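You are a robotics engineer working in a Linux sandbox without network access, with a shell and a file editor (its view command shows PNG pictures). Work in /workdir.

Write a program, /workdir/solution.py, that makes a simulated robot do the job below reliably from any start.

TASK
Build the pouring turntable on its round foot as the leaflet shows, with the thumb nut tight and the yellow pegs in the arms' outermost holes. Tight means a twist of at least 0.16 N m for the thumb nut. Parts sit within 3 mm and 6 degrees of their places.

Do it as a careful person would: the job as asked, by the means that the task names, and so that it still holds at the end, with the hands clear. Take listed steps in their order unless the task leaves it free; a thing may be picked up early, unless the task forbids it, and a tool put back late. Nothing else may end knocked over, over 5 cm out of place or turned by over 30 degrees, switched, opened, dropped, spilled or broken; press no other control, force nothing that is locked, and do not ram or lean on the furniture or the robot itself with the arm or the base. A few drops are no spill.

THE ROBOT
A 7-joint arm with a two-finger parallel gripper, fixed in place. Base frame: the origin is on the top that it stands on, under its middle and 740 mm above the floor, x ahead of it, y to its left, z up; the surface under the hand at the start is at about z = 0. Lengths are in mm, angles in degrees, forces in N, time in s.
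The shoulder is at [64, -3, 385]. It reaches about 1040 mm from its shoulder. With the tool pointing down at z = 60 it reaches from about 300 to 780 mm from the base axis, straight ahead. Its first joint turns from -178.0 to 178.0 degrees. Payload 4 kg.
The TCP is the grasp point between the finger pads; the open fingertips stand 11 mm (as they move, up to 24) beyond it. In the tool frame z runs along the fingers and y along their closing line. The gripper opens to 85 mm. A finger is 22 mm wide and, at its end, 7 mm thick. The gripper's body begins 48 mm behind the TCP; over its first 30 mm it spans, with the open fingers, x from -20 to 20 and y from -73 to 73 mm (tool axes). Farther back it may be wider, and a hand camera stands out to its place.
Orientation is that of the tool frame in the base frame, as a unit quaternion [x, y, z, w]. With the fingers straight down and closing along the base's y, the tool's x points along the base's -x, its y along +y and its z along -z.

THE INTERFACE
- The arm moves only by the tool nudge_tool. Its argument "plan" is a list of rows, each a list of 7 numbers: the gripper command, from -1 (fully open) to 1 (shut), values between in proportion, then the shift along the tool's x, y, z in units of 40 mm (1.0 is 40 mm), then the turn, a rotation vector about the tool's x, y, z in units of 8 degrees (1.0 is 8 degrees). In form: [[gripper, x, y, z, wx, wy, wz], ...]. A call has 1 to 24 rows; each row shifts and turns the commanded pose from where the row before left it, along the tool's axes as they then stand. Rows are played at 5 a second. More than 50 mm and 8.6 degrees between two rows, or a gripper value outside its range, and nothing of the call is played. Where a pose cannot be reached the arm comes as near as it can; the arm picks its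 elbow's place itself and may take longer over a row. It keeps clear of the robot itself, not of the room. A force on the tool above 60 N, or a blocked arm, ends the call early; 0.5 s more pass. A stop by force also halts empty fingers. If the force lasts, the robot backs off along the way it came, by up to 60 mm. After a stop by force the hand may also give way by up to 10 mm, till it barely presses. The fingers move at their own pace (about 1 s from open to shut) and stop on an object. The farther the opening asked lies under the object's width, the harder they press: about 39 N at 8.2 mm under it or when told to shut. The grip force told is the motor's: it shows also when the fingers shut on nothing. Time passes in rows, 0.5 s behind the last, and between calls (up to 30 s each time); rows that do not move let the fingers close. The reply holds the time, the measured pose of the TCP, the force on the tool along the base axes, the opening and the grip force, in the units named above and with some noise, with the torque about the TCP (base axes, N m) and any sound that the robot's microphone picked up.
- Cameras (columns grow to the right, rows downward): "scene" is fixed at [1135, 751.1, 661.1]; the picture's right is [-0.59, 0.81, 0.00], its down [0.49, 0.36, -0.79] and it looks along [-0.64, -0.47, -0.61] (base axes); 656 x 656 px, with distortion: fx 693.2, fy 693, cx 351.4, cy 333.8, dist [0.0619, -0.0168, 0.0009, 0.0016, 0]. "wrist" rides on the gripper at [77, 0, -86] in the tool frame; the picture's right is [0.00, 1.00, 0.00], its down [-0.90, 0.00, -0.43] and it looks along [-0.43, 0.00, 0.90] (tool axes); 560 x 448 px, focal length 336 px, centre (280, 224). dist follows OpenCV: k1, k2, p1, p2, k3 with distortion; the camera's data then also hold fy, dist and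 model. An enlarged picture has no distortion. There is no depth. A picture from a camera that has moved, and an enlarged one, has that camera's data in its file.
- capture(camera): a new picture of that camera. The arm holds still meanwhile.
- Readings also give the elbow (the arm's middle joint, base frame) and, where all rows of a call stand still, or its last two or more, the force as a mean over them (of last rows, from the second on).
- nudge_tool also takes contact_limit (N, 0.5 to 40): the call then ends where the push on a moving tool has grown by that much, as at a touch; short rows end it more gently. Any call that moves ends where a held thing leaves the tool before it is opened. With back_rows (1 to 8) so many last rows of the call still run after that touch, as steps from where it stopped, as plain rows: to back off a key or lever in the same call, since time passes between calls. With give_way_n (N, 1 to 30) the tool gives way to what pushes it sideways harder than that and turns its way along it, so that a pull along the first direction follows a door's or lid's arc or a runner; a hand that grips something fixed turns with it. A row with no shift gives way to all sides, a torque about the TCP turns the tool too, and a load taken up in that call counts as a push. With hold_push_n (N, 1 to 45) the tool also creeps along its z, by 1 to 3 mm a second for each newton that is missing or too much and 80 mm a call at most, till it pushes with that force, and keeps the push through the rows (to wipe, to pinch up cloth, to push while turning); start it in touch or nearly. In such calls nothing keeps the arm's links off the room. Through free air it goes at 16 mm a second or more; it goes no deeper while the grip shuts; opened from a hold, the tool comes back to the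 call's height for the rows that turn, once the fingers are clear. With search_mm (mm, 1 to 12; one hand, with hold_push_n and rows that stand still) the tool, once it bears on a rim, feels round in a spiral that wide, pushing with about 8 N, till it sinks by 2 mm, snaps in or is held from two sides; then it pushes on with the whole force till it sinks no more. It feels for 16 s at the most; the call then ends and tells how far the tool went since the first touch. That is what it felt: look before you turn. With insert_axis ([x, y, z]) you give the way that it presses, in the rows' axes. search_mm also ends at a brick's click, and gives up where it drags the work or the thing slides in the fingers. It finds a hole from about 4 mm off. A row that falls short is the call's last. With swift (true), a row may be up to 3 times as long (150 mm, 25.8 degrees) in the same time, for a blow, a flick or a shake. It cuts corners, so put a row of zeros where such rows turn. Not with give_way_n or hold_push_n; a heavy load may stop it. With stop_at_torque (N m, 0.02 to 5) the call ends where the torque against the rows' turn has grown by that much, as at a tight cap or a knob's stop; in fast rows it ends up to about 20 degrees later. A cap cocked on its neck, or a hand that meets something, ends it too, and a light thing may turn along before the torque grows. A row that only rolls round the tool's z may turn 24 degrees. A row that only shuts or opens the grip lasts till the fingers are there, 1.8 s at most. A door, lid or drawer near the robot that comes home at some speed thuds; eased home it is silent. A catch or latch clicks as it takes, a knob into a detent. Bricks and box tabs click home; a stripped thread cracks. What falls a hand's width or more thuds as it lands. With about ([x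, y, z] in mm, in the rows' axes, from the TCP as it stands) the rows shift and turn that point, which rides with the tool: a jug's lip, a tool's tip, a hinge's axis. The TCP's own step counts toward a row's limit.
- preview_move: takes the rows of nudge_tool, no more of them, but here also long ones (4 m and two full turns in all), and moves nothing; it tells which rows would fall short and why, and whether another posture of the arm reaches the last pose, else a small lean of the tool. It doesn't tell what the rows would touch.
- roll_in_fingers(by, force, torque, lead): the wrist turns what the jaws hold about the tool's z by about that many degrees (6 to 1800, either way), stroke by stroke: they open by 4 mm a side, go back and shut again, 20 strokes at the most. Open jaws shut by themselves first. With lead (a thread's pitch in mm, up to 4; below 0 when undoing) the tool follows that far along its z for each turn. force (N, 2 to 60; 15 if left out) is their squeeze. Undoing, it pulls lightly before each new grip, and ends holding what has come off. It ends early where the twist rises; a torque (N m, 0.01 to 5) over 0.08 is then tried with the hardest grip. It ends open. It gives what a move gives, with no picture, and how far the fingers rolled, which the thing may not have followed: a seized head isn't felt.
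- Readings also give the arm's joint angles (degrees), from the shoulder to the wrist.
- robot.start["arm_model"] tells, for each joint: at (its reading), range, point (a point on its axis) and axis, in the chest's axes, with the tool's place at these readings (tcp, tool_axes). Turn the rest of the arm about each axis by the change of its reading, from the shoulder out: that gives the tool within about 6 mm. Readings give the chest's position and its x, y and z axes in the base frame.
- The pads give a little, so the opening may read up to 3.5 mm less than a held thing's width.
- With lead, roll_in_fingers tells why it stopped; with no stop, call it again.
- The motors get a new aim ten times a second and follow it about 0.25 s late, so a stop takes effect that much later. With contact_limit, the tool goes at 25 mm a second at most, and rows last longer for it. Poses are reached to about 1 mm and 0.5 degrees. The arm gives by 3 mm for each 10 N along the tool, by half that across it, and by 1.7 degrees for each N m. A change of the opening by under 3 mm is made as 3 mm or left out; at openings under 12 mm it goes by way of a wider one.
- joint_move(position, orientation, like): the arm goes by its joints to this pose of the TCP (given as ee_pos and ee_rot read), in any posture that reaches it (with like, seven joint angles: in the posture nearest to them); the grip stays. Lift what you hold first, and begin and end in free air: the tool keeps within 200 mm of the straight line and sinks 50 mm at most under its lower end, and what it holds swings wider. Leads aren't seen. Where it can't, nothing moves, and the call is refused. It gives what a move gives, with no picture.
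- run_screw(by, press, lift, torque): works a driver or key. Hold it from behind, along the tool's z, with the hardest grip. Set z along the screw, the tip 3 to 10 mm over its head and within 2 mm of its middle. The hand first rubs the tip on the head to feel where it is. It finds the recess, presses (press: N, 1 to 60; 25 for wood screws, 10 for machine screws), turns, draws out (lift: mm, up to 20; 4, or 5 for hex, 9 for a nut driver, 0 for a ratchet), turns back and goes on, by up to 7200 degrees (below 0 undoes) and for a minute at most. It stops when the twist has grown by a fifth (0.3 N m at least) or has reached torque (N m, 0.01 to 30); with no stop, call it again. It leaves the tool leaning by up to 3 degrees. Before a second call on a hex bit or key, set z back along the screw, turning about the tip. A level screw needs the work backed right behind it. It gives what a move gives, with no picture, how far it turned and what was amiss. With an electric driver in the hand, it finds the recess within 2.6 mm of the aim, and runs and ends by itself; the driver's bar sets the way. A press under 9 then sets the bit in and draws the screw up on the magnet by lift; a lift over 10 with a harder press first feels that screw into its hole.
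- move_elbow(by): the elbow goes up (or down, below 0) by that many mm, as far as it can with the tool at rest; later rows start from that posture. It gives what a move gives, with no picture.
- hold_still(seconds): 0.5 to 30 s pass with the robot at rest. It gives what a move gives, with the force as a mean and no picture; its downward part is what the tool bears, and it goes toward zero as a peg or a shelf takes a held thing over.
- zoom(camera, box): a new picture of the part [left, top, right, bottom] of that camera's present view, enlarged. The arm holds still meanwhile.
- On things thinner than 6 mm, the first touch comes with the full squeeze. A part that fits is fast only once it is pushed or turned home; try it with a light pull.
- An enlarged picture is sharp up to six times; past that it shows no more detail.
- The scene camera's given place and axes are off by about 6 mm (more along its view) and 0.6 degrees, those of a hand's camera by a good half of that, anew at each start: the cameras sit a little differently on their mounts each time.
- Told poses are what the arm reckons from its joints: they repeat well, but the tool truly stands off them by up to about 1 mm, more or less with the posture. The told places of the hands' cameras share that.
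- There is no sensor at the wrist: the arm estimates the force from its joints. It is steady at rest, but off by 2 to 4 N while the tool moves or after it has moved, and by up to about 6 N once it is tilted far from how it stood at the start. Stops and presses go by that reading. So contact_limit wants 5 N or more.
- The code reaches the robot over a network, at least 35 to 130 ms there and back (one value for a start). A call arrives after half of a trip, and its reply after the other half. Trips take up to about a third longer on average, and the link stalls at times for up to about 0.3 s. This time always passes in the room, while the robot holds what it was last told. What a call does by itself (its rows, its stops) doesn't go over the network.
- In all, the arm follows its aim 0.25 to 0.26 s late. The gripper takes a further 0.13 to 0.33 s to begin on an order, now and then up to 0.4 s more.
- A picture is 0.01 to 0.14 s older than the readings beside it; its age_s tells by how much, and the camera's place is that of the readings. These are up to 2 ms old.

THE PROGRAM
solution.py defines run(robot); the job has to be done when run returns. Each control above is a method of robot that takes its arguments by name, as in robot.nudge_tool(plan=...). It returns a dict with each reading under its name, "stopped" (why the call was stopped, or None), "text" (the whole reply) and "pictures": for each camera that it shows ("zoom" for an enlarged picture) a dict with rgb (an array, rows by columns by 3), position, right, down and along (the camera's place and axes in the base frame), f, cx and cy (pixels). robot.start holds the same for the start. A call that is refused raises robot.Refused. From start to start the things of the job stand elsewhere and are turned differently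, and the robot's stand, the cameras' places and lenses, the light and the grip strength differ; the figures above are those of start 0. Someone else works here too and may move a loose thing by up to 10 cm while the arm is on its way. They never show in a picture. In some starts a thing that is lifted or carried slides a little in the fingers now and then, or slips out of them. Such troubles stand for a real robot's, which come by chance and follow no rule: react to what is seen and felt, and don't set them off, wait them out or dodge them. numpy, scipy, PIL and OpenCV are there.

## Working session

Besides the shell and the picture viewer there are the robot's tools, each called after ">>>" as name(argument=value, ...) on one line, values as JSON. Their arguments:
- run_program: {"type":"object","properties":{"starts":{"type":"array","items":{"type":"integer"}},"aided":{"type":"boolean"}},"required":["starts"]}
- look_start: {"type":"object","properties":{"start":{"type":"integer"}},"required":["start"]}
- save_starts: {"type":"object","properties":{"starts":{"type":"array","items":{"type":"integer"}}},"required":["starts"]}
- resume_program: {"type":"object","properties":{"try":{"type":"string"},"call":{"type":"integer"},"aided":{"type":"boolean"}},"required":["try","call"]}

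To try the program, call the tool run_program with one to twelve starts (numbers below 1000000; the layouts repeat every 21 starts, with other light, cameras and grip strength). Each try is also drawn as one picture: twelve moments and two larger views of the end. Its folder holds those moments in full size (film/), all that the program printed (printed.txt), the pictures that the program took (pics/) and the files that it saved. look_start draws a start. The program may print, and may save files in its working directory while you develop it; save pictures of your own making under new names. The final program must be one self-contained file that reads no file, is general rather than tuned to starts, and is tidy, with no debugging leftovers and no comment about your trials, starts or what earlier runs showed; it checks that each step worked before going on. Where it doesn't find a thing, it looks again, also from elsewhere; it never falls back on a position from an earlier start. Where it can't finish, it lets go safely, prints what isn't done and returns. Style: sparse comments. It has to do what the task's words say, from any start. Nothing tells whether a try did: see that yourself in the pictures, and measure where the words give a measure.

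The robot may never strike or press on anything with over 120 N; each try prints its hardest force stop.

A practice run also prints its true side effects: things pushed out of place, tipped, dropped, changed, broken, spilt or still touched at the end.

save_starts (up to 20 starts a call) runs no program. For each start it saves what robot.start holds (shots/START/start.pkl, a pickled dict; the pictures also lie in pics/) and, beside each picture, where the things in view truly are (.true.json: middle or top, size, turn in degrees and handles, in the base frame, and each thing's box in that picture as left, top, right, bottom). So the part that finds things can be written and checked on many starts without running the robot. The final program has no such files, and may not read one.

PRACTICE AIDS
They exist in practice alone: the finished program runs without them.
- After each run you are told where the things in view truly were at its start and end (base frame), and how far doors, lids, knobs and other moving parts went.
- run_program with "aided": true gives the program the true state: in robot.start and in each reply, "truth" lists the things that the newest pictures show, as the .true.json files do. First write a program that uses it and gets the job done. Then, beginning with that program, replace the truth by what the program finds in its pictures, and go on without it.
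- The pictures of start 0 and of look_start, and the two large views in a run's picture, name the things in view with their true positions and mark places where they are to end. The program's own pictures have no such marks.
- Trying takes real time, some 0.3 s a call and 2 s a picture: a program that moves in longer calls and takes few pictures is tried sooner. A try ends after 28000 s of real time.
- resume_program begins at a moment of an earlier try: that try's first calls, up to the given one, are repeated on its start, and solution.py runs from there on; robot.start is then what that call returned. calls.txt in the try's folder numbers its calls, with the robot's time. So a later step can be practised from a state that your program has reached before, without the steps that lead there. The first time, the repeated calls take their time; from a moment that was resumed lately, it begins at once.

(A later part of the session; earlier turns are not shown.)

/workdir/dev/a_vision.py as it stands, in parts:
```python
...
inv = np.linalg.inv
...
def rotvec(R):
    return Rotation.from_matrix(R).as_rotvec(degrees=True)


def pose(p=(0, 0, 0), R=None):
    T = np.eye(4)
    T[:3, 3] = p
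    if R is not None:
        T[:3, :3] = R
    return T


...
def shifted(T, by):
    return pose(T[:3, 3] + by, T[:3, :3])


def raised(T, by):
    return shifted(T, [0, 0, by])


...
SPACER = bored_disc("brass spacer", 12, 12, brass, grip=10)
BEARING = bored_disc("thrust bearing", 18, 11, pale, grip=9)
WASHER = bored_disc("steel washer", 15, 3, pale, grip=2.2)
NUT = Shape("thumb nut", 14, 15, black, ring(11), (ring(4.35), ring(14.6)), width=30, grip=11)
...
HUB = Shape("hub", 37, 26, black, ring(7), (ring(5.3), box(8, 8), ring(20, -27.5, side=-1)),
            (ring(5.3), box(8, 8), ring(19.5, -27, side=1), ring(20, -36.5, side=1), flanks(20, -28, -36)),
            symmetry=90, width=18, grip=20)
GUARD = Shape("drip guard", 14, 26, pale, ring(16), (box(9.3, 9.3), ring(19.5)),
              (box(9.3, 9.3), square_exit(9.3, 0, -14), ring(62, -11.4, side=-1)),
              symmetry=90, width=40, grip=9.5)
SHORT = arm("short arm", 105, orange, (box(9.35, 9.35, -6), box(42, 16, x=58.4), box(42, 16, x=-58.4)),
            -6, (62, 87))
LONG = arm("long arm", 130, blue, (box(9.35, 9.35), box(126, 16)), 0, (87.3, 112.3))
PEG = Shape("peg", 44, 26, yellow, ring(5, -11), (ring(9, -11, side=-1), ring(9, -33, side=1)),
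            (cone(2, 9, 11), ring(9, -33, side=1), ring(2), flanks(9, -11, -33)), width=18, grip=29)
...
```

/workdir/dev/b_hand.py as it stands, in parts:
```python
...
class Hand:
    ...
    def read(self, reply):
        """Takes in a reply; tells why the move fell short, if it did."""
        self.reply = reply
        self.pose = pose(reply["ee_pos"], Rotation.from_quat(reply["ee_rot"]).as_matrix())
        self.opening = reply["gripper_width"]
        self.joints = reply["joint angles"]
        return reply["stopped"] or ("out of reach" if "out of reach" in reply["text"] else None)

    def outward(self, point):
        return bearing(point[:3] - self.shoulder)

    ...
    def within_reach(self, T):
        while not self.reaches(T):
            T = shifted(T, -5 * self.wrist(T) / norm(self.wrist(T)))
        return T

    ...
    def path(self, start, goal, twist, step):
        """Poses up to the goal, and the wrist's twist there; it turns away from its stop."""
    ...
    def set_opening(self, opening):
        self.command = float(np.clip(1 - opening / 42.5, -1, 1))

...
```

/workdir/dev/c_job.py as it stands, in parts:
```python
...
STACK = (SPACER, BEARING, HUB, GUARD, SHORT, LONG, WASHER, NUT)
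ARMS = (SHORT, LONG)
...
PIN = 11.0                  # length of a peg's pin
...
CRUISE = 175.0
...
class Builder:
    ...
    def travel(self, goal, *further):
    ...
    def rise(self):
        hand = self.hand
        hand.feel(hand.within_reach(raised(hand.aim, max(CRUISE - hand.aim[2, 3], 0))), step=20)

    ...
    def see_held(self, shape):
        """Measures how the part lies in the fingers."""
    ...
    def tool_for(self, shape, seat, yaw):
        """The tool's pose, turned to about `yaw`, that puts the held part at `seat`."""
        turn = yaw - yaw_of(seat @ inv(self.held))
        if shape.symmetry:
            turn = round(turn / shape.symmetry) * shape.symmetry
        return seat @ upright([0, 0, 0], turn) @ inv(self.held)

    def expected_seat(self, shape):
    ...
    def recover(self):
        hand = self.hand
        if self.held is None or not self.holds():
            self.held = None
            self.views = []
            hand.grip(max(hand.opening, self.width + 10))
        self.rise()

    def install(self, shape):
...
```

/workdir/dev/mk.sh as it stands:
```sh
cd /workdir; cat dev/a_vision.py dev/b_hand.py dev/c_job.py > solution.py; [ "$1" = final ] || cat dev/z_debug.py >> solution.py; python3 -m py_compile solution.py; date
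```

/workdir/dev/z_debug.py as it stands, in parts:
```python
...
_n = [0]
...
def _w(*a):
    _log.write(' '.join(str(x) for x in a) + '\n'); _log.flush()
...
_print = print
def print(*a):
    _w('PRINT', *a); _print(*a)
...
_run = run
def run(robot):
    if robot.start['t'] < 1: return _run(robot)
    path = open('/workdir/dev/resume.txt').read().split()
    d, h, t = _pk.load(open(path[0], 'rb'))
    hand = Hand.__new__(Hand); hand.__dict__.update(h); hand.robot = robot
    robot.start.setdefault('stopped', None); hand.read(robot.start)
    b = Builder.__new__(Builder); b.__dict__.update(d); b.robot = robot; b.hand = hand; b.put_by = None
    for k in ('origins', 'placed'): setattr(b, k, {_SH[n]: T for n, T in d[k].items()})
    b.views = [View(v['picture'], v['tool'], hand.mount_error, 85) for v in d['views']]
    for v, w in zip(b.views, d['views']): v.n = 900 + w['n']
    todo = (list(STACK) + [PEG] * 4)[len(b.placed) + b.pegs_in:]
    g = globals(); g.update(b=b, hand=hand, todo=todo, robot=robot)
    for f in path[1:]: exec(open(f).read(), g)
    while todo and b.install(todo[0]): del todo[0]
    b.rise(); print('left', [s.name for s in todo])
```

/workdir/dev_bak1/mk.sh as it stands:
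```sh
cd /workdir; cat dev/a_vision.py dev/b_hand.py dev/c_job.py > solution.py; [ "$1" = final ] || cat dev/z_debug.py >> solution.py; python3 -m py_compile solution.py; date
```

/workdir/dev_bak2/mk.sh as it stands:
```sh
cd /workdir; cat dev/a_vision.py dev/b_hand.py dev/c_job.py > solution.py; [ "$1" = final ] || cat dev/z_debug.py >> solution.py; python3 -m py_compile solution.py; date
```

>>> run_program(starts=[17,18,19,21,22,23,24,25,26,27,28,29])

```text
start 17: the program ran to its end; ended at 548 s after 260 calls; force stops 0; side effects: none; picture: runs/020_start17/film.png
truly, at the start (base frame, mm): turntable foot middle [435.0, 223.0, 52.0], turned 172.0 degrees; brass spacer middle [267.0, 424.0, 15.0], turned -179.0 degrees; thrust bearing middle [268.0, 354.0, 15.0], turned -179.0 degrees; turntable hub middle [270.0, 264.0, 27.0], turned -159.0 degrees; drip guard middle [140.0, 266.0, 16.0], turned -169.0 degrees; short turntable arm middle [739.0, 257.0, 15.0], turned -80.0 degrees; long turntable arm middle [818.0, 271.0, 15.0], turned -80.0 degrees; steel washer middle [180.0, 427.0, 19.0], turned -179.0 degrees; canvas peg middle [630.0, 329.0, 34.0], turned -170.0 degrees; canvas peg middle [641.0, 270.0, 34.0], turned -170.0 degrees; canvas peg middle [651.0, 211.0, 34.0], turned -170.0 degrees; canvas peg middle [662.0, 152.0, 34.0], turned -170.0 degrees; thumb nut middle [97.0, 410.0, 16.0], turned -179.0 degrees; turntable leaflet middle [428.0, -75.0, 133.0], turned -174.0 degrees; parts board middle [730.0, 255.0, 12.0], turned -170.0 degrees; parts board middle [184.0, 322.0, 9.0], turned -179.0 degrees
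truly, at the end (base frame, mm): turntable foot middle [435.0, 223.0, 52.0], turned 172.0 degrees; drip guard middle [435.0, 224.0, 68.0], turned 165.0 degrees; short turntable arm middle [435.0, 223.0, 81.0], turned -105.0 degrees; long turntable arm middle [435.0, 223.0, 81.0], turned 166.0 degrees; steel washer middle [435.0, 223.0, 89.0], turned 151.0 degrees; canvas peg middle [326.0, 251.0, 98.0], turned -158.0 degrees; canvas peg middle [543.0, 195.0, 98.0], turned -173.0 degrees; canvas peg middle [457.0, 307.0, 98.0], turned -151.0 degrees; canvas peg middle [413.0, 140.0, 98.0], turned -163.0 degrees; thumb nut middle [435.0, 223.0, 99.0], turned 133.0 degrees; parts board middle [730.0, 255.0, 12.0], turned -170.0 degrees; turntable leaflet middle [428.0, -75.0, 133.0], turned -174.0 degrees; parts board middle [184.0, 322.0, 9.0], turned -179.0 degrees
The turntable is built.

start 18: the program ran to its end; ended at 559 s after 258 calls; force stops 0; side effects: none; picture: runs/020_start18/film.png
truly, at the start (base frame, mm): turntable foot middle [413.0, 253.0, 52.0], turned 155.0 degrees; brass spacer middle [227.0, 408.0, 15.0], turned 178.0 degrees; thrust bearing middle [225.0, 338.0, 15.0], turned 178.0 degrees; turntable hub middle [222.0, 249.0, 27.0], turned -162.0 degrees; drip guard middle [92.0, 258.0, 16.0], turned -172.0 degrees; short turntable arm middle [756.0, 269.0, 15.0], turned -96.0 degrees; long turntable arm middle [836.0, 260.0, 15.0], turned -96.0 degrees; steel washer middle [140.0, 416.0, 19.0], turned 178.0 degrees; canvas peg middle [672.0, 368.0, 34.0], turned 174.0 degrees; canvas peg middle [665.0, 309.0, 34.0], turned 174.0 degrees; canvas peg middle [659.0, 249.0, 34.0], turned 174.0 degrees; canvas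 peg middle [652.0, 189.0, 34.0], turned 174.0 degrees; thumb nut middle [57.0, 404.0, 16.0], turned 178.0 degrees; turntable leaflet middle [382.0, -41.0, 133.0], turned -172.0 degrees
truly, at the end (base frame, mm): turntable foot middle [413.0, 253.0, 52.0], turned 155.0 degrees; drip guard middle [413.0, 254.0, 68.0], turned 172.0 degrees; short turntable arm middle [413.0, 254.0, 81.0], turned -98.0 degrees; long turntable arm middle [413.0, 254.0, 81.0], turned 172.0 degrees; steel washer middle [413.0, 254.0, 89.0], turned 157.0 degrees; canvas peg middle [524.0, 238.0, 98.0], turned 170.0 degrees; canvas peg middle [302.0, 269.0, 98.0], turned -165.0 degrees; canvas peg middle [425.0, 340.0, 98.0], turned -165.0 degrees; canvas peg middle [401.0, 168.0, 98.0], turned -178.0 degrees; thumb nut middle [413.0, 253.0, 99.0], turned 146.0 degrees; parts board middle [746.0, 270.0, 12.0], turned 174.0 degrees; turntable leaflet middle [382.0, -41.0, 133.0], turned -172.0 degrees
The turntable is built.

start 19: the program ran to its end; ended at 258 s after 143 calls; force stops 0; side effects: none; picture: runs/020_start19/film.png
truly, at the start (base frame, mm): turntable foot middle [434.0, 231.0, 52.0], turned -171.0 degrees; brass spacer middle [209.0, 412.0, 15.0], turned 180.0 degrees; thrust bearing middle [209.0, 342.0, 15.0], turned 180.0 degrees; turntable hub middle [209.0, 252.0, 27.0], turned -160.0 degrees; drip guard middle [79.0, 257.0, 16.0], turned -170.0 degrees; short turntable arm middle [749.0, 277.0, 15.0], turned -83.0 degrees; long turntable arm middle [829.0, 287.0, 15.0], turned -83.0 degrees; steel washer middle [122.0, 417.0, 19.0], turned 180.0 degrees; canvas peg middle [645.0, 356.0, 34.0], turned -173.0 degrees; canvas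 peg middle [652.0, 296.0, 34.0], turned -173.0 degrees; canvas peg middle [659.0, 237.0, 34.0], turned -173.0 degrees; canvas peg middle [665.0, 177.0, 34.0], turned -173.0 degrees; thumb nut middle [39.0, 403.0, 16.0], turned 180.0 degrees; turntable leaflet middle [416.0, -70.0, 133.0], turned -167.0 degrees; parts board middle [740.0, 276.0, 12.0], turned -173.0 degrees; parts board middle [124.0, 312.0, 9.0], turned 180.0 degrees
truly, at the end (base frame, mm): turntable foot middle [434.0, 231.0, 52.0], turned -171.0 degrees; brass spacer middle [320.0, 15.0, 11.0], turned -164.0 degrees; thrust bearing middle [209.0, 342.0, 15.0], turned 180.0 degrees; turntable hub middle [209.0, 252.0, 27.0], turned -160.0 degrees; drip guard middle [79.0, 257.0, 16.0], turned -170.0 degrees; short turntable arm middle [749.0, 277.0, 15.0], turned -83.0 degrees; long turntable arm middle [829.0, 287.0, 15.0], turned -83.0 degrees; steel washer middle [122.0, 417.0, 19.0], turned 180.0 degrees; canvas peg middle [645.0, 356.0, 34.0], turned -173.0 degrees; canvas peg middle [652.0, 296.0, 34.0], turned -173.0 degrees; canvas peg middle [659.0, 237.0, 34.0], turned -173.0 degrees; canvas peg middle [665.0, 177.0, 34.0], turned -173.0 degrees; thumb nut middle [39.0, 403.0, 16.0], turned 180.0 degrees; parts board middle [124.0, 312.0, 9.0], turned 180.0 degrees; turntable leaflet middle [416.0, -70.0, 133.0], turned -167.0 degrees
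brass spacer: the hand did not get there (stopped in row 13: the held thing left the tool; the commanded pose is now the measured one)
brass spacer: the brass spacer was not found
brass spacer: the brass spacer was not found
brass spacer: the brass spacer was not found
Not done, still to be fitted: brass spacer, thrust bearing, hub, drip guard, short arm, long arm, steel washer, thumb nut, peg, peg, peg, peg

start 21: the program ran to its end; ended at 641 s after 298 calls; force stops 0; side effects: none; picture: runs/020_start21/film.png
truly, at the start (base frame, mm): turntable foot middle [437.0, 211.0, 52.0], turned 170.0 degrees; brass spacer middle [273.0, 385.0, 15.0], turned 171.0 degrees; thrust bearing middle [262.0, 316.0, 15.0], turned 171.0 degrees; turntable hub middle [248.0, 227.0, 27.0], turned -169.0 degrees; drip guard middle [121.0, 251.0, 16.0], turned -179.0 degrees; short turntable arm middle [774.0, 273.0, 15.0], turned -74.0 degrees; long turntable arm middle [851.0, 295.0, 15.0], turned -74.0 degrees; steel washer middle [188.0, 403.0, 19.0], turned 171.0 degrees; canvas peg middle [658.0, 334.0, 34.0], turned -164.0 degrees; canvas peg middle [674.0, 277.0, 34.0], turned -164.0 degrees; canvas peg middle [690.0, 219.0, 34.0], turned -164.0 degrees; canvas peg middle [707.0, 161.0, 34.0], turned -164.0 degrees; thumb nut middle [103.0, 401.0, 16.0], turned 171.0 degrees; turntable leaflet middle [389.0, -65.0, 133.0], turned -175.0 degrees
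truly, at the end (base frame, mm): turntable foot middle [437.0, 211.0, 52.0], turned 170.0 degrees; drip guard middle [436.0, 212.0, 68.0], turned 163.0 degrees; short turntable arm middle [437.0, 211.0, 81.0], turned -107.0 degrees; long turntable arm middle [437.0, 211.0, 81.0], turned 163.0 degrees; steel washer middle [437.0, 211.0, 89.0], turned 150.0 degrees; canvas peg middle [543.0, 178.0, 98.0], turned -173.0 degrees; canvas peg middle [462.0, 294.0, 98.0], turned -152.0 degrees; canvas peg middle [411.0, 129.0, 98.0], turned -151.0 degrees; canvas peg middle [330.0, 244.0, 98.0], turned -136.0 degrees; thumb nut middle [437.0, 211.0, 99.0], turned 140.0 degrees; turntable leaflet middle [389.0, -65.0, 133.0], turned -175.0 degrees; parts board middle [764.0, 270.0, 12.0], turned -164.0 degrees
long arm: the long arm did not go down
The turntable is built.

start 22: the program ran to its end; ended at 572 s after 273 calls; force stops 0; side effects: none; picture: runs/020_start22/film.png
truly, at the start (base frame, mm): turntable foot middle [451.0, 271.0, 52.0], turned -155.0 degrees; brass spacer middle [198.0, 422.0, 15.0], turned -178.0 degrees; thrust bearing middle [200.0, 352.0, 15.0], turned -178.0 degrees; turntable hub middle [204.0, 262.0, 27.0], turned -158.0 degrees; drip guard middle [74.0, 262.0, 16.0], turned -168.0 degrees; short turntable arm middle [741.0, 255.0, 15.0], turned -89.0 degrees; long turntable arm middle [821.0, 257.0, 15.0], turned -89.0 degrees; steel washer middle [110.0, 423.0, 19.0], turned -178.0 degrees; canvas peg middle [644.0, 342.0, 34.0], turned -179.0 degrees; canvas peg middle [645.0, 282.0, 34.0], turned -179.0 degrees; canvas peg middle [647.0, 222.0, 34.0], turned -179.0 degrees; canvas peg middle [648.0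, 162.0, 34.0], turned -179.0 degrees; thumb nut middle [28.0, 405.0, 16.0], turned -178.0 degrees; parts board middle [117.0, 319.0, 9.0], turned -178.0 degrees
truly, at the end (base frame, mm): turntable foot middle [451.0, 271.0, 52.0], turned -155.0 degrees; drip guard middle [452.0, 272.0, 68.0], turned 170.0 degrees; short turntable arm middle [451.0, 271.0, 81.0], turned -100.0 degrees; long turntable arm middle [451.0, 271.0, 81.0], turned 169.0 degrees; steel washer middle [452.0, 271.0, 89.0], turned 156.0 degrees; canvas peg middle [561.0, 250.0, 98.0], turned 178.0 degrees; canvas peg middle [342.0, 292.0, 98.0], turned -158.0 degrees; canvas peg middle [436.0, 186.0, 98.0], turned -175.0 degrees; canvas peg middle [466.0, 356.0, 98.0], turned -152.0 degrees; thumb nut middle [451.0, 271.0, 99.0], turned 158.0 degrees; parts board middle [731.0, 255.0, 12.0], turned -179.0 degrees; turntable leaflet middle [414.0, -43.0, 133.0], turned -179.0 degrees
short arm: the fingers met something beside the short arm
The turntable is built.

start 23: the program ran to its end; ended at 592 s after 276 calls; force stops 0; side effects: none; picture: runs/020_start23/film.png
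truly, at the start (base frame, mm): turntable foot middle [410.0, 261.0, 52.0], turned 151.0 degrees; brass spacer middle [229.0, 405.0, 15.0], turned 173.0 degrees; thrust bearing middle [221.0, 336.0, 15.0], turned 173.0 degrees; turntable hub middle [210.0, 246.0, 27.0], turned -167.0 degrees; drip guard middle [81.0, 267.0, 16.0], turned -177.0 degrees; short turntable arm middle [749.0, 250.0, 15.0], turned -83.0 degrees; long turntable arm middle [828.0, 260.0, 15.0], turned -83.0 degrees; steel washer middle [143.0, 421.0, 19.0], turned 173.0 degrees; canvas peg middle [643.0, 328.0, 34.0], turned -173.0 degrees; canvas peg middle [651.0, 269.0, 34.0], turned -173.0 degrees; canvas peg middle [658.0, 209.0, 34.0], turned -173.0 degrees; canvas peg middle [665.0, 150.0, 34.0], turned -173.0 degrees; thumb nut middle [59.0, 416.0, 16.0], turned 173.0 degrees; parts board middle [133.0, 316.0, 9.0], turned 173.0 degrees
truly, at the end (base frame, mm): turntable foot middle [410.0, 261.0, 52.0], turned 151.0 degrees; drip guard middle [410.0, 261.0, 68.0], turned 172.0 degrees; short turntable arm middle [410.0, 261.0, 81.0], turned -98.0 degrees; long turntable arm middle [409.0, 261.0, 81.0], turned 172.0 degrees; steel washer middle [410.0, 261.0, 89.0], turned 158.0 degrees; canvas peg middle [520.0, 245.0, 98.0], turned -175.0 degrees; canvas peg middle [422.0, 347.0, 98.0], turned -154.0 degrees; canvas peg middle [398.0, 176.0, 98.0], turned -168.0 degrees; canvas peg middle [299.0, 277.0, 98.0], turned -137.0 degrees; thumb nut middle [410.0, 261.0, 99.0], turned 142.0 degrees; parts board middle [739.0, 249.0, 12.0], turned -173.0 degrees; turntable leaflet middle [466.0, -66.0, 133.0], turned 174.0 degrees
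The turntable is built.

start 24: the program ran to its end; ended at 633 s after 295 calls; force stops 0; side effects: none; picture: runs/020_start24/film.png
truly, at the start (base frame, mm): turntable foot middle [479.0, 218.0, 52.0], turned -157.0 degrees; brass spacer middle [260.0, 389.0, 15.0], turned 171.0 degrees; thrust bearing middle [250.0, 320.0, 15.0], turned 171.0 degrees; turntable hub middle [236.0, 231.0, 27.0], turned -169.0 degrees; drip guard middle [108.0, 256.0, 16.0], turned -179.0 degrees; short turntable arm middle [776.0, 323.0, 15.0], turned -85.0 degrees; long turntable arm middle [856.0, 329.0, 15.0], turned -85.0 degrees; steel washer middle [175.0, 408.0, 19.0], turned 171.0 degrees; canvas peg middle [674.0, 404.0, 34.0], turned -175.0 degrees; canvas peg middle [679.0, 344.0, 34.0], turned -175.0 degrees; canvas peg middle [684.0, 285.0, 34.0], turned -175.0 degrees; canvas peg middle [689.0, 225.0, 34.0], turned -175.0 degrees; thumb nut middle [91.0, 405.0, 16.0], turned 171.0 degrees; turntable leaflet middle [445.0, -60.0, 133.0], turned 177.0 degrees
truly, at the end (base frame, mm): turntable foot middle [479.0, 218.0, 52.0], turned -157.0 degrees; drip guard middle [479.0, 218.0, 68.0], turned 159.0 degrees; short turntable arm middle [479.0, 218.0, 81.0], turned -111.0 degrees; long turntable arm middle [479.0, 217.0, 81.0], turned 159.0 degrees; steel washer middle [479.0, 218.0, 89.0], turned 148.0 degrees; canvas peg middle [584.0, 178.0, 98.0], turned 170.0 degrees; canvas peg middle [375.0, 257.0, 98.0], turned -166.0 degrees; canvas peg middle [510.0, 298.0, 98.0], turned -165.0 degrees; canvas peg middle [449.0, 137.0, 98.0], turned 179.0 degrees; thumb nut middle [479.0, 218.0, 99.0], turned 115.0 degrees; turntable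 leaflet middle [445.0, -60.0, 133.0], turned 177.0 degrees; parts board middle [766.0, 322.0, 12.0], turned -175.0 degrees
short arm: the fingers missed the short arm
The turntable is built.

start 25: the program ran to its end; ended at 576 s after 268 calls; force stops 0; side effects: none; picture: runs/020_start25/film.png
truly, at the start (base frame, mm): turntable foot middle [401.0, 225.0, 52.0], turned 174.0 degrees; brass spacer middle [226.0, 415.0, 15.0], turned -180.0 degrees; thrust bearing middle [226.0, 345.0, 15.0], turned -180.0 degrees; turntable hub middle [227.0, 255.0, 27.0], turned -160.0 degrees; drip guard middle [97.0, 260.0, 16.0], turned -170.0 degrees; short turntable arm middle [747.0, 258.0, 15.0], turned -95.0 degrees; long turntable arm middle [827.0, 251.0, 15.0], turned -95.0 degrees; steel washer middle [139.0, 420.0, 19.0], turned -180.0 degrees; canvas peg middle [661.0, 355.0, 34.0], turned 175.0 degrees; canvas peg middle [655.0, 296.0, 34.0], turned 175.0 degrees; canvas peg middle [650.0, 236.0, 34.0], turned 175.0 degrees; canvas peg middle [645.0, 176.0, 34.0], turned 175.0 degrees; thumb nut middle [56.0, 405.0, 16.0], turned -180.0 degrees; turntable leaflet middle [459.0, -76.0, 133.0], turned 177.0 degrees; parts board middle [141.0, 315.0, 9.0], turned -180.0 degrees
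truly, at the end (base frame, mm): turntable foot middle [401.0, 225.0, 52.0], turned 174.0 degrees; drip guard middle [401.0, 225.0, 68.0], turned 167.0 degrees; short turntable arm middle [402.0, 225.0, 81.0], turned -103.0 degrees; long turntable arm middle [402.0, 225.0, 81.0], turned 167.0 degrees; steel washer middle [401.0, 224.0, 89.0], turned 153.0 degrees; canvas peg middle [382.0, 141.0, 98.0], turned 167.0 degrees; canvas peg middle [421.0, 309.0, 98.0], turned -170.0 degrees; canvas peg middle [293.0, 251.0, 98.0], turned -160.0 degrees; canvas peg middle [511.0, 200.0, 98.0], turned -179.0 degrees; thumb nut middle [401.0, 225.0, 99.0], turned 159.0 degrees; turntable leaflet middle [459.0, -76.0, 133.0], turned 177.0 degrees; parts board middle [737.0, 258.0, 12.0], turned 175.0 degrees
The turntable is built.

start 26: the program ran to its end; ended at 580 s after 281 calls; force stops 0; side effects: none; picture: runs/020_start26/film.png
truly, at the start (base frame, mm): turntable foot middle [424.0, 251.0, 52.0], turned -175.0 degrees; brass spacer middle [222.0, 406.0, 15.0], turned 173.0 degrees; thrust bearing middle [214.0, 336.0, 15.0], turned 173.0 degrees; turntable hub middle [203.0, 247.0, 27.0], turned -167.0 degrees; drip guard middle [75.0, 267.0, 16.0], turned -177.0 degrees; short turntable arm middle [743.0, 288.0, 15.0], turned -87.0 degrees; long turntable arm middle [823.0, 292.0, 15.0], turned -87.0 degrees; steel washer middle [136.0, 421.0, 19.0], turned 173.0 degrees; canvas peg middle [644.0, 373.0, 34.0], turned -177.0 degrees; canvas peg middle [647.0, 313.0, 34.0], turned -177.0 degrees; canvas peg middle [650.0, 253.0, 34.0], turned -177.0 degrees; canvas peg middle [654.0, 193.0, 34.0], turned -177.0 degrees; thumb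 nut middle [52.0, 416.0, 16.0], turned 173.0 degrees; turntable leaflet middle [393.0, -34.0, 133.0], turned 178.0 degrees; parts board middle [734.0, 287.0, 12.0], turned -177.0 degrees
truly, at the end (base frame, mm): turntable foot middle [424.0, 251.0, 52.0], turned -175.0 degrees; drip guard middle [424.0, 251.0, 68.0], turned 169.0 degrees; short turntable arm middle [424.0, 251.0, 81.0], turned -102.0 degrees; long turntable arm middle [424.0, 251.0, 81.0], turned 169.0 degrees; steel washer middle [424.0, 250.0, 89.0], turned 154.0 degrees; canvas peg middle [535.0, 230.0, 98.0], turned 177.0 degrees; canvas peg middle [314.0, 273.0, 98.0], turned -159.0 degrees; canvas peg middle [441.0, 336.0, 98.0], turned -156.0 degrees; canvas peg middle [406.0, 167.0, 98.0], turned -176.0 degrees; thumb nut middle [424.0, 251.0, 99.0], turned 120.0 degrees; parts board middle [733.0, 287.0, 12.0], turned -177.0 degrees; turntable leaflet middle [393.0, -34.0, 133.0], turned 178.0 degrees
thrust bearing: the hand did not get there (stopped in row 4: the held thing left the tool; the commanded pose is now the measured one)
The turntable is built.

start 27: the program ran to its end; ended at 580 s after 271 calls; force stops 0; side effects: none; picture: runs/020_start27/film.png
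truly, at the start (base frame, mm): turntable foot middle [468.0, 261.0, 52.0], turned -170.0 degrees; brass spacer middle [286.0, 398.0, 15.0], turned 172.0 degrees; thrust bearing middle [276.0, 329.0, 15.0], turned 172.0 degrees; turntable hub middle [263.0, 240.0, 27.0], turned -168.0 degrees; drip guard middle [135.0, 263.0, 16.0], turned -178.0 degrees; short turntable arm middle [783.0, 284.0, 15.0], turned -88.0 degrees; long turntable arm middle [863.0, 287.0, 15.0], turned -88.0 degrees; steel washer middle [200.0, 415.0, 19.0], turned 172.0 degrees; canvas peg middle [684.0, 370.0, 34.0], turned -178.0 degrees; canvas peg middle [687.0, 310.0, 34.0], turned -178.0 degrees; canvas peg middle [689.0, 250.0, 34.0], turned -178.0 degrees; canvas peg middle [692.0, 190.0, 34.0], turned -178.0 degrees; thumb nut middle [116.0, 412.0, 16.0], turned 172.0 degrees; turntable leaflet middle [412.0, -29.0, 133.0], turned -178.0 degrees
truly, at the end (base frame, mm): turntable foot middle [468.0, 261.0, 52.0], turned -170.0 degrees; drip guard middle [468.0, 261.0, 68.0], turned 168.0 degrees; short turntable arm middle [468.0, 261.0, 81.0], turned -101.0 degrees; long turntable arm middle [468.0, 261.0, 81.0], turned 168.0 degrees; steel washer middle [468.0, 261.0, 89.0], turned 152.0 degrees; canvas peg middle [578.0, 239.0, 98.0], turned 176.0 degrees; canvas peg middle [359.0, 284.0, 98.0], turned -161.0 degrees; canvas peg middle [485.0, 346.0, 98.0], turned -160.0 degrees; canvas peg middle [451.0, 177.0, 98.0], turned -170.0 degrees; thumb nut middle [468.0, 261.0, 99.0], turned 130.0 degrees; parts board middle [773.0, 283.0, 12.0], turned -178.0 degrees; turntable leaflet middle [412.0, -29.0, 133.0], turned -178.0 degrees
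brass spacer: the brass spacer is not where it was seen
The turntable is built.

start 28: the program ran to its end; ended at 553 s after 252 calls; force stops 0; side effects: none; picture: runs/020_start28/film.png
truly, at the start (base frame, mm): turntable foot middle [420.0, 227.0, 52.0], turned -167.0 degrees; brass spacer middle [244.0, 424.0, 15.0], turned 177.0 degrees; thrust bearing middle [240.0, 354.0, 15.0], turned 177.0 degrees; turntable hub middle [235.0, 264.0, 27.0], turned -163.0 degrees; drip guard middle [105.0, 276.0, 16.0], turned -173.0 degrees; short turntable arm middle [765.0, 260.0, 15.0], turned -97.0 degrees; long turntable arm middle [844.0, 250.0, 15.0], turned -97.0 degrees; steel washer middle [157.0, 433.0, 19.0], turned 177.0 degrees; canvas peg middle [681.0, 361.0, 34.0], turned 173.0 degrees; canvas peg middle [674.0, 301.0, 34.0], turned 173.0 degrees; canvas peg middle [667.0, 242.0, 34.0], turned 173.0 degrees; canvas peg middle [659.0, 182.0, 34.0], turned 173.0 degrees; thumb nut middle [74.0, 423.0, 16.0], turned 177.0 degrees; parts board middle [153.0, 328.0, 9.0], turned 177.0 degrees
truly, at the end (base frame, mm): turntable foot middle [420.0, 227.0, 52.0], turned -167.0 degrees; drip guard middle [420.0, 227.0, 68.0], turned 167.0 degrees; short turntable arm middle [420.0, 227.0, 81.0], turned -103.0 degrees; long turntable arm middle [420.0, 227.0, 81.0], turned 167.0 degrees; steel washer middle [420.0, 227.0, 89.0], turned 152.0 degrees; canvas peg middle [529.0, 202.0, 98.0], turned 166.0 degrees; canvas peg middle [311.0, 253.0, 98.0], turned -168.0 degrees; canvas peg middle [440.0, 312.0, 98.0], turned -178.0 degrees; canvas peg middle [400.0, 143.0, 98.0], turned -179.0 degrees; thumb nut middle [420.0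, 227.0, 99.0], turned 158.0 degrees; turntable leaflet middle [443.0, -47.0, 133.0], turned -175.0 degrees; parts board middle [755.0, 261.0, 12.0], turned 173.0 degrees
The turntable is built.

start 29: the program ran to its end; ended at 558 s after 264 calls; force stops 0; side effects: none; picture: runs/020_start29/film.png
truly, at the start (base frame, mm): turntable foot middle [426.0, 190.0, 52.0], turned 173.0 degrees; brass spacer middle [230.0, 408.0, 15.0], turned 174.0 degrees; thrust bearing middle [223.0, 338.0, 15.0], turned 174.0 degrees; turntable hub middle [213.0, 248.0, 27.0], turned -166.0 degrees; drip guard middle [84.0, 267.0, 16.0], turned -176.0 degrees; short turntable arm middle [732.0, 308.0, 15.0], turned -100.0 degrees; long turntable arm middle [811.0, 294.0, 15.0], turned -100.0 degrees; steel washer middle [144.0, 422.0, 19.0], turned 174.0 degrees; canvas peg middle [655.0, 414.0, 34.0], turned 170.0 degrees; canvas peg middle [644.0, 355.0, 34.0], turned 170.0 degrees; canvas peg middle [634.0, 296.0, 34.0], turned 170.0 degrees; canvas peg middle [623.0, 237.0, 34.0], turned 170.0 degrees; thumb nut middle [60.0, 416.0, 16.0], turned 174.0 degrees; turntable leaflet middle [476.0, -32.0, 133.0], turned -177.0 degrees; parts board middle [723.0, 310.0, 12.0], turned 170.0 degrees; parts board middle [135.0, 317.0, 9.0], turned 174.0 degrees
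truly, at the end (base frame, mm): turntable foot middle [426.0, 190.0, 52.0], turned 173.0 degrees; drip guard middle [426.0, 190.0, 68.0], turned 162.0 degrees; short turntable arm middle [426.0, 190.0, 81.0], turned -107.0 degrees; long turntable arm middle [426.0, 190.0, 81.0], turned 163.0 degrees; steel washer middle [426.0, 190.0, 89.0], turned 147.0 degrees; canvas peg middle [533.0, 157.0, 98.0], turned 153.0 degrees; canvas peg middle [320.0, 223.0, 98.0], turned 179.0 degrees; canvas peg middle [452.0, 273.0, 98.0], turned 178.0 degrees; canvas peg middle [401.0, 108.0, 98.0], turned 164.0 degrees; thumb nut middle [426.0, 190.0, 99.0], turned 144.0 degrees; turntable leaflet middle [476.0, -32.0, 133.0], turned -177.0 degrees; parts board middle [722.0, 310.0, 12.0], turned 170.0 degrees
thrust bearing: the thrust bearing is not where it was seen
The turntable is built.
```

```bash
cd /workdir; cut -c1-200 runs/020_start19/log.txt | sed -n '/picked brass/,$p' | head -30; ls runs/020_start19/film
```

```text
* picked brass spacer 22.9 [ 0.32 -0.42  0.85] lean 0.0 bend 19.5 part [209.3 412.4  21. ]
  >> t 33.0 [209.3, 412.1, 65.6] yaw 70 F [-1.3, 0.6, 0.8] w 22.9 j [73, 48, 5, 108, -10, 23, 10] 
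  >> t 36.0 [423.2, 209.5, 144.9] yaw 62 F [-1.3, 0.7, 3.6] w 0.0 j [34, 37, 7, 111, -9, 32, 40] !! ['heard: thud', 'stopped in row 13: the held thing left the tool; the commanded pose is now the meas
PRINT brass spacer: the hand did not get there (stopped in row 13: the held thing left the tool; the commanded pose is now the measured one)
  >> t 37.4 [423.2, 209.4, 144.8] yaw 62 F [-1.5, 0.7, 3.5] w 33.9 j [34, 37, 7, 111, -9, 32, 40] 
  >> t 38.3 [423.3, 209.5, 174.4] yaw 62 F [-1.3, -0.2, 1.8] w 33.9 j [35, 33, 8, 109, -8, 37, 39] 
  >> t 40.7 [559.6, 319.5, 324.6] yaw 90 F [-1.4, -0.6, 2.6] w 85.3 j [33, 42, 1, 58, -1, 78, 58] 
  [v9 t=40.7 real=41 off=[ 0.1  -0.73  0.  ] noise=0.093 light=191]
  >> t 43.7 [230.8, 340.2, 324.6] yaw 90 F [-1.2, 0.1, 2.5] w 85.3 j [59, 15, -4, 105, 1, 59, 25] 
  [v10 t=43.7 real=44 off=[ 0.13 -0.53  0.11] noise=0.097 light=193]
    scan v9 brass spacer: [747. 283.  21.]@0=0.57 [648. 355.  21.]@0=0.50
    scan v10 brass spacer: [209. 241.  21.]@0=0.46 [123. 419.  21.]@0=0.43
  >> t 48.4 [745.6, 283.5, 94.9] yaw 23 F [-1.7, -0.6, 3.9] w 53.9 j [25, 77, 15, 25, -15, 73, 4] 
  [v11 t=48.4 real=48 off=[-0.15 -0.7   0.13] noise=0.074 light=151]
    scan v11 brass spacer: [756. 283.  21.]@0=0.23
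    fit v11 brass spacer: [755.8  282.86  21.28] yaw 0.0 tilt 0.0 score 0.31 [0.19 0.34 0.4 ]
    scan v11 brass spacer: [754. 282.  12.]@0=0.19
    scan v11 brass spacer: [759. 285.  32.]@0=0.27
    fit v11 brass spacer: [758.8  284.24  32.58] yaw -0.0 tilt 0.0 score 0.30 [0.19 0.39 0.31]
    fit v11 brass spacer: [756.22 283.36  23.77] yaw -0.1 tilt 5.9 score 0.32 [0.21 0.32 0.44]
  >> t 51.4 [648.1, 354.6, 94.7] yaw 31 F [-1.0, -0.8, 2.1] w 53.9 j [35, 70, 14, 42, -14, 68, 6] 
  [v12 t=51.4 real=51 off=[ 0.11 -0.6   0.05] noise=0.079 light=137]
    scan v12 brass spacer: [632. 349.  21.]@0=0.17
    scan v12 brass spacer: [628. 346.  12.]@0=0.16
    scan v12 brass spacer: [637. 353.  32.]@0=0.13
  >> t 56.4 [210.2, 244.0, 95.8] yaw 58 F [-2.8, 1.1, 1.6] w 53.9 j [61, 39, 4, 129, -8, 19, 8] 
  [v13 t=56.4 real=56 off=[-0.05 -0.96  0.21] noise=0.067 light=210]
    scan v13 brass spacer: [201. 240.  21.]@0=0.12
    scan v13 brass spacer: [195. 234.  12.]@0=0.13
    scan v13 brass spacer: [205. 244.  32.]@0=0.11
00_0s.png
01_20s.png
02_37s.png
03_51s.png
04_70s.png
05_89s.png
06_107s.png
07_131s.png
08_162s.png
09_183s.png
10_223s.png
11_258s.png
```

View /workdir/runs/020_start19/film.png

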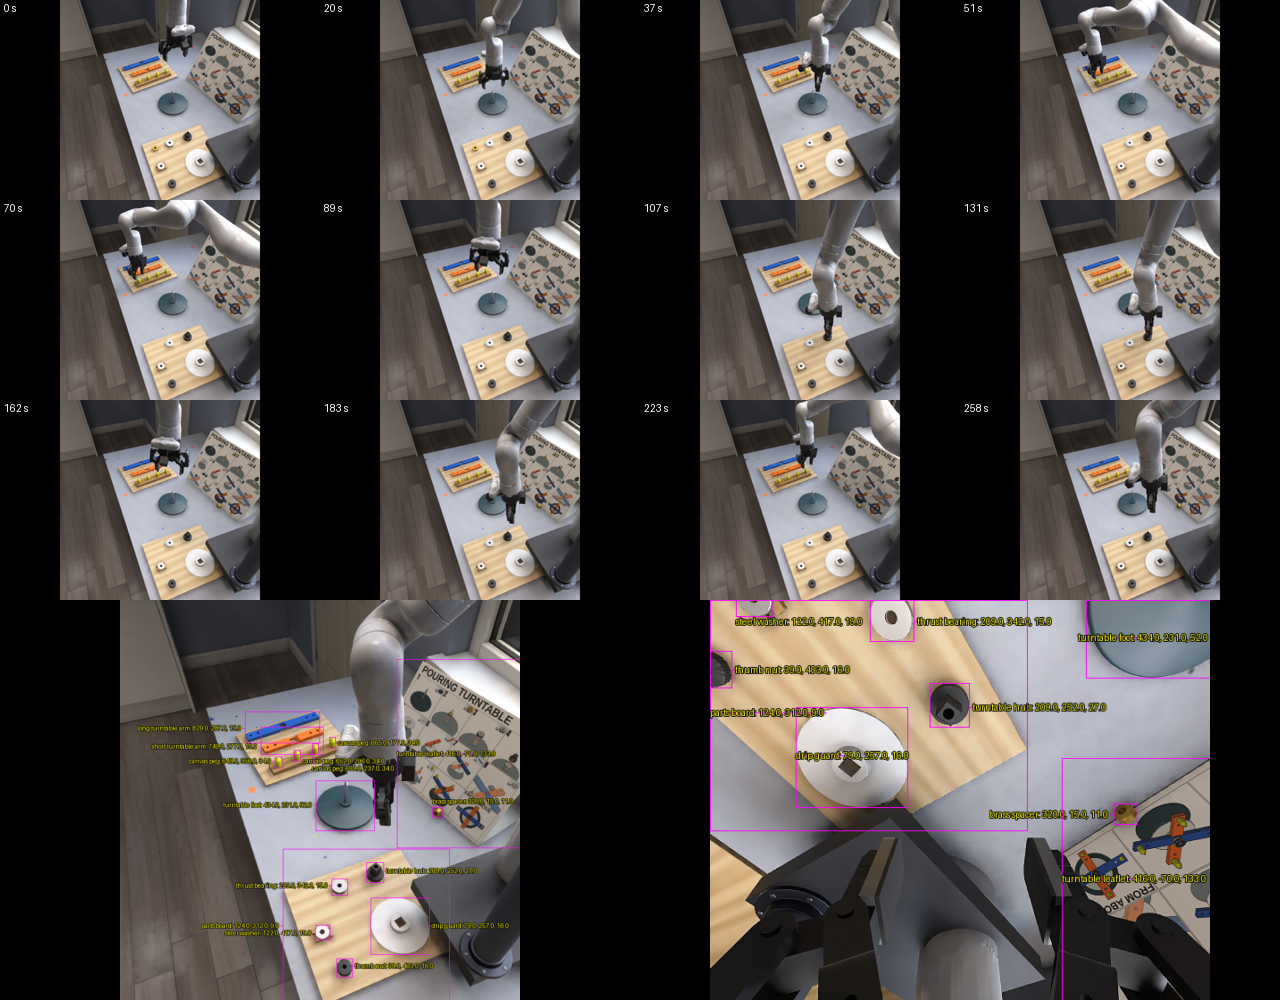

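```bash
cd /workdir; for f in runs/*/log.txt; do grep -B12 -E 'held thing left|thud' $f | grep -E '==== install|picked|held thing left|thud' | tail -2 | sed -E 's/j \[[^]]*\]//; s/; the commanded.*//' | cut -c1-170 | sed "s|^|$(basename $(dirname $f)) |"; done | head -50; cat dev/lib.py; cat runs/000*/../../start0/pics/000_scene.json 2>/dev/null | head -30
```

```text
012_start0   >> t 164.4 [767.9, 237.4, 174.2] yaw 103 F [0.1, -0.6, -1.1] w 0.0  !! ['stopped in row 4: the held thing left the tool
012_start0 PRINT short arm: the hand did not get there (stopped in row 4: the held thing left the tool
012_start15   >> t 246.3 [389.7, 247.3, 175.8] yaw 45 F [-0.5, 0.5, 0.6] w 0.0  !! ['stopped in row 11: the held thing left the tool
012_start15 PRINT steel washer: the hand did not get there (stopped in row 11: the held thing left the tool
013_start1   >> t 583.5 [475.7, 175.1, 60.7] yaw -24 F [1.0, -0.8, 1.1] w 0.0  !! ['stopped in row 4: the held thing left the tool
013_start1 PRINT peg: the hand did not get there (stopped in row 4: the held thing left the tool
013_start15   >> t 110.6 [338.1, 217.6, 175.0] yaw 40 F [-0.1, 1.7, 0.5] w 0.0  !! ['heard: thud', 'stopped in row 7: the held thing left the tool
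013_start15 PRINT hub: the hand did not get there (stopped in row 7: the held thing left the tool
013_start5   >> t 245.4 [412.0, 226.6, 141.1] yaw 65 F [0.1, -0.5, 0.2] w 0.0  !! ['stopped in row 15: the held thing left the tool
013_start5 PRINT steel washer: the hand did not get there (stopped in row 15: the held thing left the tool
013_start6   >> t 615.2 [451.9, 176.8, 119.4] yaw 24 F [-1.7, 1.2, 0.2] w 28.3  !! ['heard: thud']
013_start6   >> t 640.9 [452.2, 176.8, 119.8] yaw 24 F [-1.4, 0.0, 0.0] w 28.3  !! ['heard: thud']
013_start7   >> t 231.7 [313.2, 289.0, 174.9] yaw 38 F [1.9, 0.0, -0.9] w 0.0  !! ['heard: thud', 'stopped in row 9: the held thing left the tool
013_start7 PRINT steel washer: the hand did not get there (stopped in row 9: the held thing left the tool
016_start5   >> t 230.6 [680.0, 247.5, 176.3] yaw 75 F [-0.5, -1.0, 0.2] w 0.0  !! ['heard: thud', 'stopped in row 6: the held thing left the tool
016_start5 PRINT long arm: the hand did not get there (stopped in row 6: the held thing left the tool
019_start11   >> t 61.9 [223.2, 339.0, 73.6] yaw 65 F [-0.5, -1.3, -0.4] w 0.0  !! ['stopped in row 1: the held thing left the tool
019_start11 PRINT thrust bearing: the hand did not get there (stopped in row 1: the held thing left the tool
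019_start16   >> t 225.1 [750.1, 236.9, 64.6] yaw 98 F [2.6, -0.1, -0.5] w 0.0  !! ['stopped in row 4: the held thing left the tool
019_start16 PRINT long arm: the hand did not get there (stopped in row 4: the held thing left the tool
020_start19   >> t 36.0 [423.2, 209.5, 144.9] yaw 62 F [-1.3, 0.7, 3.6] w 0.0  !! ['heard: thud', 'stopped in row 13: the held thing left the tool
020_start19 PRINT brass spacer: the hand did not get there (stopped in row 13: the held thing left the tool
020_start24   >> t 167.8 [776.7, 287.4, 43.4] yaw 95 F [-0.3, -0.4, 1.2] w 0.0  !! ['stopped in row 1: the held thing left the tool
020_start26   >> t 59.4 [213.3, 336.0, 64.2] yaw 65 F [0.8, 0.7, -1.1] w 0.0  !! ['stopped in row 4: the held thing left the tool
020_start26 PRINT thrust bearing: the hand did not get there (stopped in row 4: the held thing left the tool
import sys,pickle,re,glob,json
from dataclasses import replace
from PIL import Image
exec(''.join(open(f'/workdir/dev/{f}.py').read() for f in ('a_vision','b_hand','c_job')))
note=print
np.set_printoptions(suppress=True,linewidth=220,precision=2)
def load(run,n):
    d=pickle.load(open(f'/workdir/runs/{run}/v{n:03d}.pkl','rb')); v=View(d['picture'],d['tool'],inv(d['tool']@MOUNT)@d['camera'],d['opening']); v.n=n; return v
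def scanr(v,T,mk,vals):
    eye=apply(inv(T),v.camera[:3,3]); res=[]
    for a in vals:
        p,t=mk(a)(eye); e,n,vis,f=v._edges(apply(T,p),t@T[:3,:3].T,3)
        miss=abs(((v.project(apply(T,p))-e)*n).sum(1))
        res.append((f&(miss<0.8)).sum()/max(vis.sum(),15))
    res=np.array(res)
    return [(round(float(vals[i]),2),round(float(res[i]),2)) for i in range(1,len(vals)-1) if res[i]>=res[i-1] and res[i]>res[i+1] and res[i]>.3]
def heldviews(run,name='peg'):
    out=[];last=None
    for l in open(f'/workdir/runs/{run}/log.txt'):
        m=re.match(r'\s+fit v(\d+) ',l)
        if m: last=int(m[1])
        m=re.match(r'\* held '+name+r' expected \[(.*?)\] moved',l)
        if m: out.append((last,np.array([float(x) for x in m[1].split()])))
    return out
def draw(v,shape,T,scale=2,gain=1.5):
    im=cv2.resize(np.clip(v.rgb*gain,0,255).astype(np.uint8),None,fx=scale,fy=scale,interpolation=cv2.INTER_CUBIC); eye=apply(inv(T),v.camera[:3,3])
    for o in shape.edges or shape.outlines:
        for u in v.project(apply(T,o(eye)[0])):
            ok=v.sample(v.clear,u[None,None])[0,0]>.5
            cv2.circle(im,(int(round((u[0]+.5)*scale-.5)),int(round((u[1]+.5)*scale-.5))),2,(255,0,255) if ok else (0,255,255),-1)
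    return im
```

```bash
cd /workdir; cp -r dev dev_bak3; cat > dev/drops.py <<'EOF'
# injected drops, for practice runs with aid only
import random, os
_rng = random.Random(os.getpid() + int(_time.time()))
_cfg = {}
exec(open('/workdir/dev/drops_cfg.py').read(), globals(), _cfg)
_NAMES = {SPACER: 'spacer', BEARING: 'bearing', HUB: 'hub', GUARD: 'guard', SHORT: 'short', LONG: 'long', WASHER: 'washer', NUT: 'nut', PEG: 'peg'}
class _Held(Exception): pass
def _truth(shape):
    t = robot.capture(camera='scene')
    return t, [(x['name'], x.get('middle'), x.get('size'), x.get('turn')) for x in t.get('truth', []) if _NAMES[shape] in x['name']]
def _drop(b, shape, k):
    hand = b.hand
    o = b.origins[shape]
    b.travel(hand.within_reach(pose([min(o[0, 3], 760), o[1, 3], CRUISE], b.tool_for(shape, b.expected_seat(shape), hand.outward(b.axis[:, 3]) + 30)[:3, :3])))
    seat = b.expected_seat(shape)
    yaw = hand.outward(seat[:, 3]) + {PEG: 0, LONG: -30}.get(shape, 30)
    entry = PIN if shape is PEG else b.axis[2, 3] - seat[2, 3] + shape.height
    T = raised(b.tool_for(shape, seat, yaw), entry + 14)
    aside = [0, 42, 0] if shape in ARMS else [-{GUARD: 80, PEG: 22}.get(shape, shape.radius + 12), 0, 0]
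    goal = shifted(T, T[:3, :3] @ aside * [1, 1, 0])
    poses = hand.path(hand.aim, raised(goal, max(CRUISE - goal[2, 3], 0)), hand.joints[6], 40)[0] + [goal]
    row = _rng.randrange(max(len(poses) - _cfg.get('LAST', 99), 0), len(poses))
    poses = poses[:row + 4]
    chain = [hand.aim] + poses
    plan = [[1.0 if i < row else float(1 - (b.width + 16) / 42.5), *map(float, s[:3, 3] / 40), *map(float, rotvec(s[:3, :3]) / 8)] for i, s in enumerate(inv(a) @ c for a, c in zip(chain, chain[1:]))]
    hand.read(robot.nudge_tool(plan=plan[:24])); hand.aim = hand.pose; hand.set_opening(b.width + 16)
    hand.read(robot.hold_still(seconds=3))
    b.recover()
    t, tr = _truth(shape)
    _w('* DROP', shape.name, k, 'row', row, 'of', len(poses), 'from', chain[min(row + 1, len(chain) - 1)][:3, 3].round(0), 'axis', b.axis[:2, 3].round(0), 'truth', tr, 'next v', _n[0] + 1, 't', hand.reply['t'])
def drop_test(b):
    plan = _cfg['choose'](_rng, b)
    todo = [s for s in STACK + (PEG,) * 4 if s is not NUT or NUT in plan][len(b.placed):]
    real_put = Builder.put
    def held(self, shape, attempt):
        self.travel(pose([300, 330, CRUISE], self.hand.aim[:3, :3])) if 0 else None
        raise _Held
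    res = []
    for shape in todo:
        n = plan.pop(shape, 0)
        for k in range(n):
            Builder.put = held
            try:
                b.install(shape); ok = False
            except _Held: ok = True
            Builder.put = real_put
            if k: res.append((shape.name, ok)); _w('* RESULT', shape.name, k - 1, ok, 't', b.hand.reply['t'])
            if not ok: _print('DROPTEST', res); return
            b.see_held(shape); b.origins.setdefault(shape, b.hand.pose)
            _drop(b, shape, k)
        if shape is NUT:
            def fake(self):
                self.held = None; raise _Held
            Builder.tighten = fake
        try: ok = b.install(shape)
        except _Held: ok = True; plan.clear()
        if n: res.append((shape.name, ok)); _w('* RESULT', shape.name, n - 1, ok, 't', b.hand.reply['t'])
        if not ok or not plan: break
    _print('DROPTEST', res)
EOF
cat > dev/drops_cfg.py <<'EOF'
def choose(rng, b):
    import os
    n = len([d for d in os.listdir('/workdir/dev/cnt')]); open(f'/workdir/dev/cnt/{os.getpid()}_{n}', 'w')
    sets = [{SPACER: 4, BEARING: 4}, {HUB: 4, GUARD: 3}, {SHORT: 3, LONG: 3}, {WASHER: 3, NUT: 4}, {PEG: 6}, {BEARING: 3, HUB: 3}]
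    return dict(sets[n % len(sets)])
EOF
mkdir -p dev/cnt
python3 - <<'EOF'
p='/workdir/dev/z_debug.py'; s=open(p).read()
s=s.replace("""    if robot.start['t'] < 1: return _run(robot)
""","""    if robot.start['t'] < 1 and 'truth' in robot.start:
        g = globals(); g.update(robot=robot); exec(open('/workdir/dev/drops.py').read(), g)
        b = Builder(robot); drop_test(b); b.rise(); return
    if robot.start['t'] < 1: return _run(robot)
""")
open(p,'w').write(s)
EOF
sh dev/mk.sh; ls shots | head -3; python3 -c "
import json,glob
f=glob.glob('/workdir/shots/*/pics/*scene.true.json')[0]; print(open(f).read()[:600])"
```

```text
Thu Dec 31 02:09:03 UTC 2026
0
1
10
{"time_s": 0.0, "things": [{"name": "turntable foot", "centre": [479.0, 218.0, 52.0], "size": [160.0, 160.0, 104.0], "yaw": -157.0, "tilt": 0, "foot_top_z": [0.0, 104.0], "box": [262, 258, 362, 342]}, {"name": "brass spacer", "centre": [260.0, 389.0, 15.0], "size": [24.0, 23.0, 12.0], "yaw": 171.0, "tilt": 0, "foot_top_z": [9.0, 21.0], "box": [461, 245, 477, 259]}, {"name": "thrust bearing", "centre": [250.0, 320.0, 15.0], "size": [36.0, 34.0, 11.0], "yaw": 171.0, "tilt": 0, "foot_top_z": [9.0, 20.0], "box": [424, 224, 446, 243]}, {"name": "turntable hub", "centre": [236.0, 231.0, 27.0], "size
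```

```bash
cd /workdir; sed -i "s/(x\['name'\], x.get('middle'), x.get('size'), x.get('turn'))/(x['centre'], x['yaw'], x['tilt'])/" dev/drops.py; grep -n "centre" dev/drops.py | cut -c1-150
```

```text
10:    return t, [(x['centre'], x['yaw'], x['tilt']) for x in t.get('truth', []) if _NAMES[shape] in x['name']]
```

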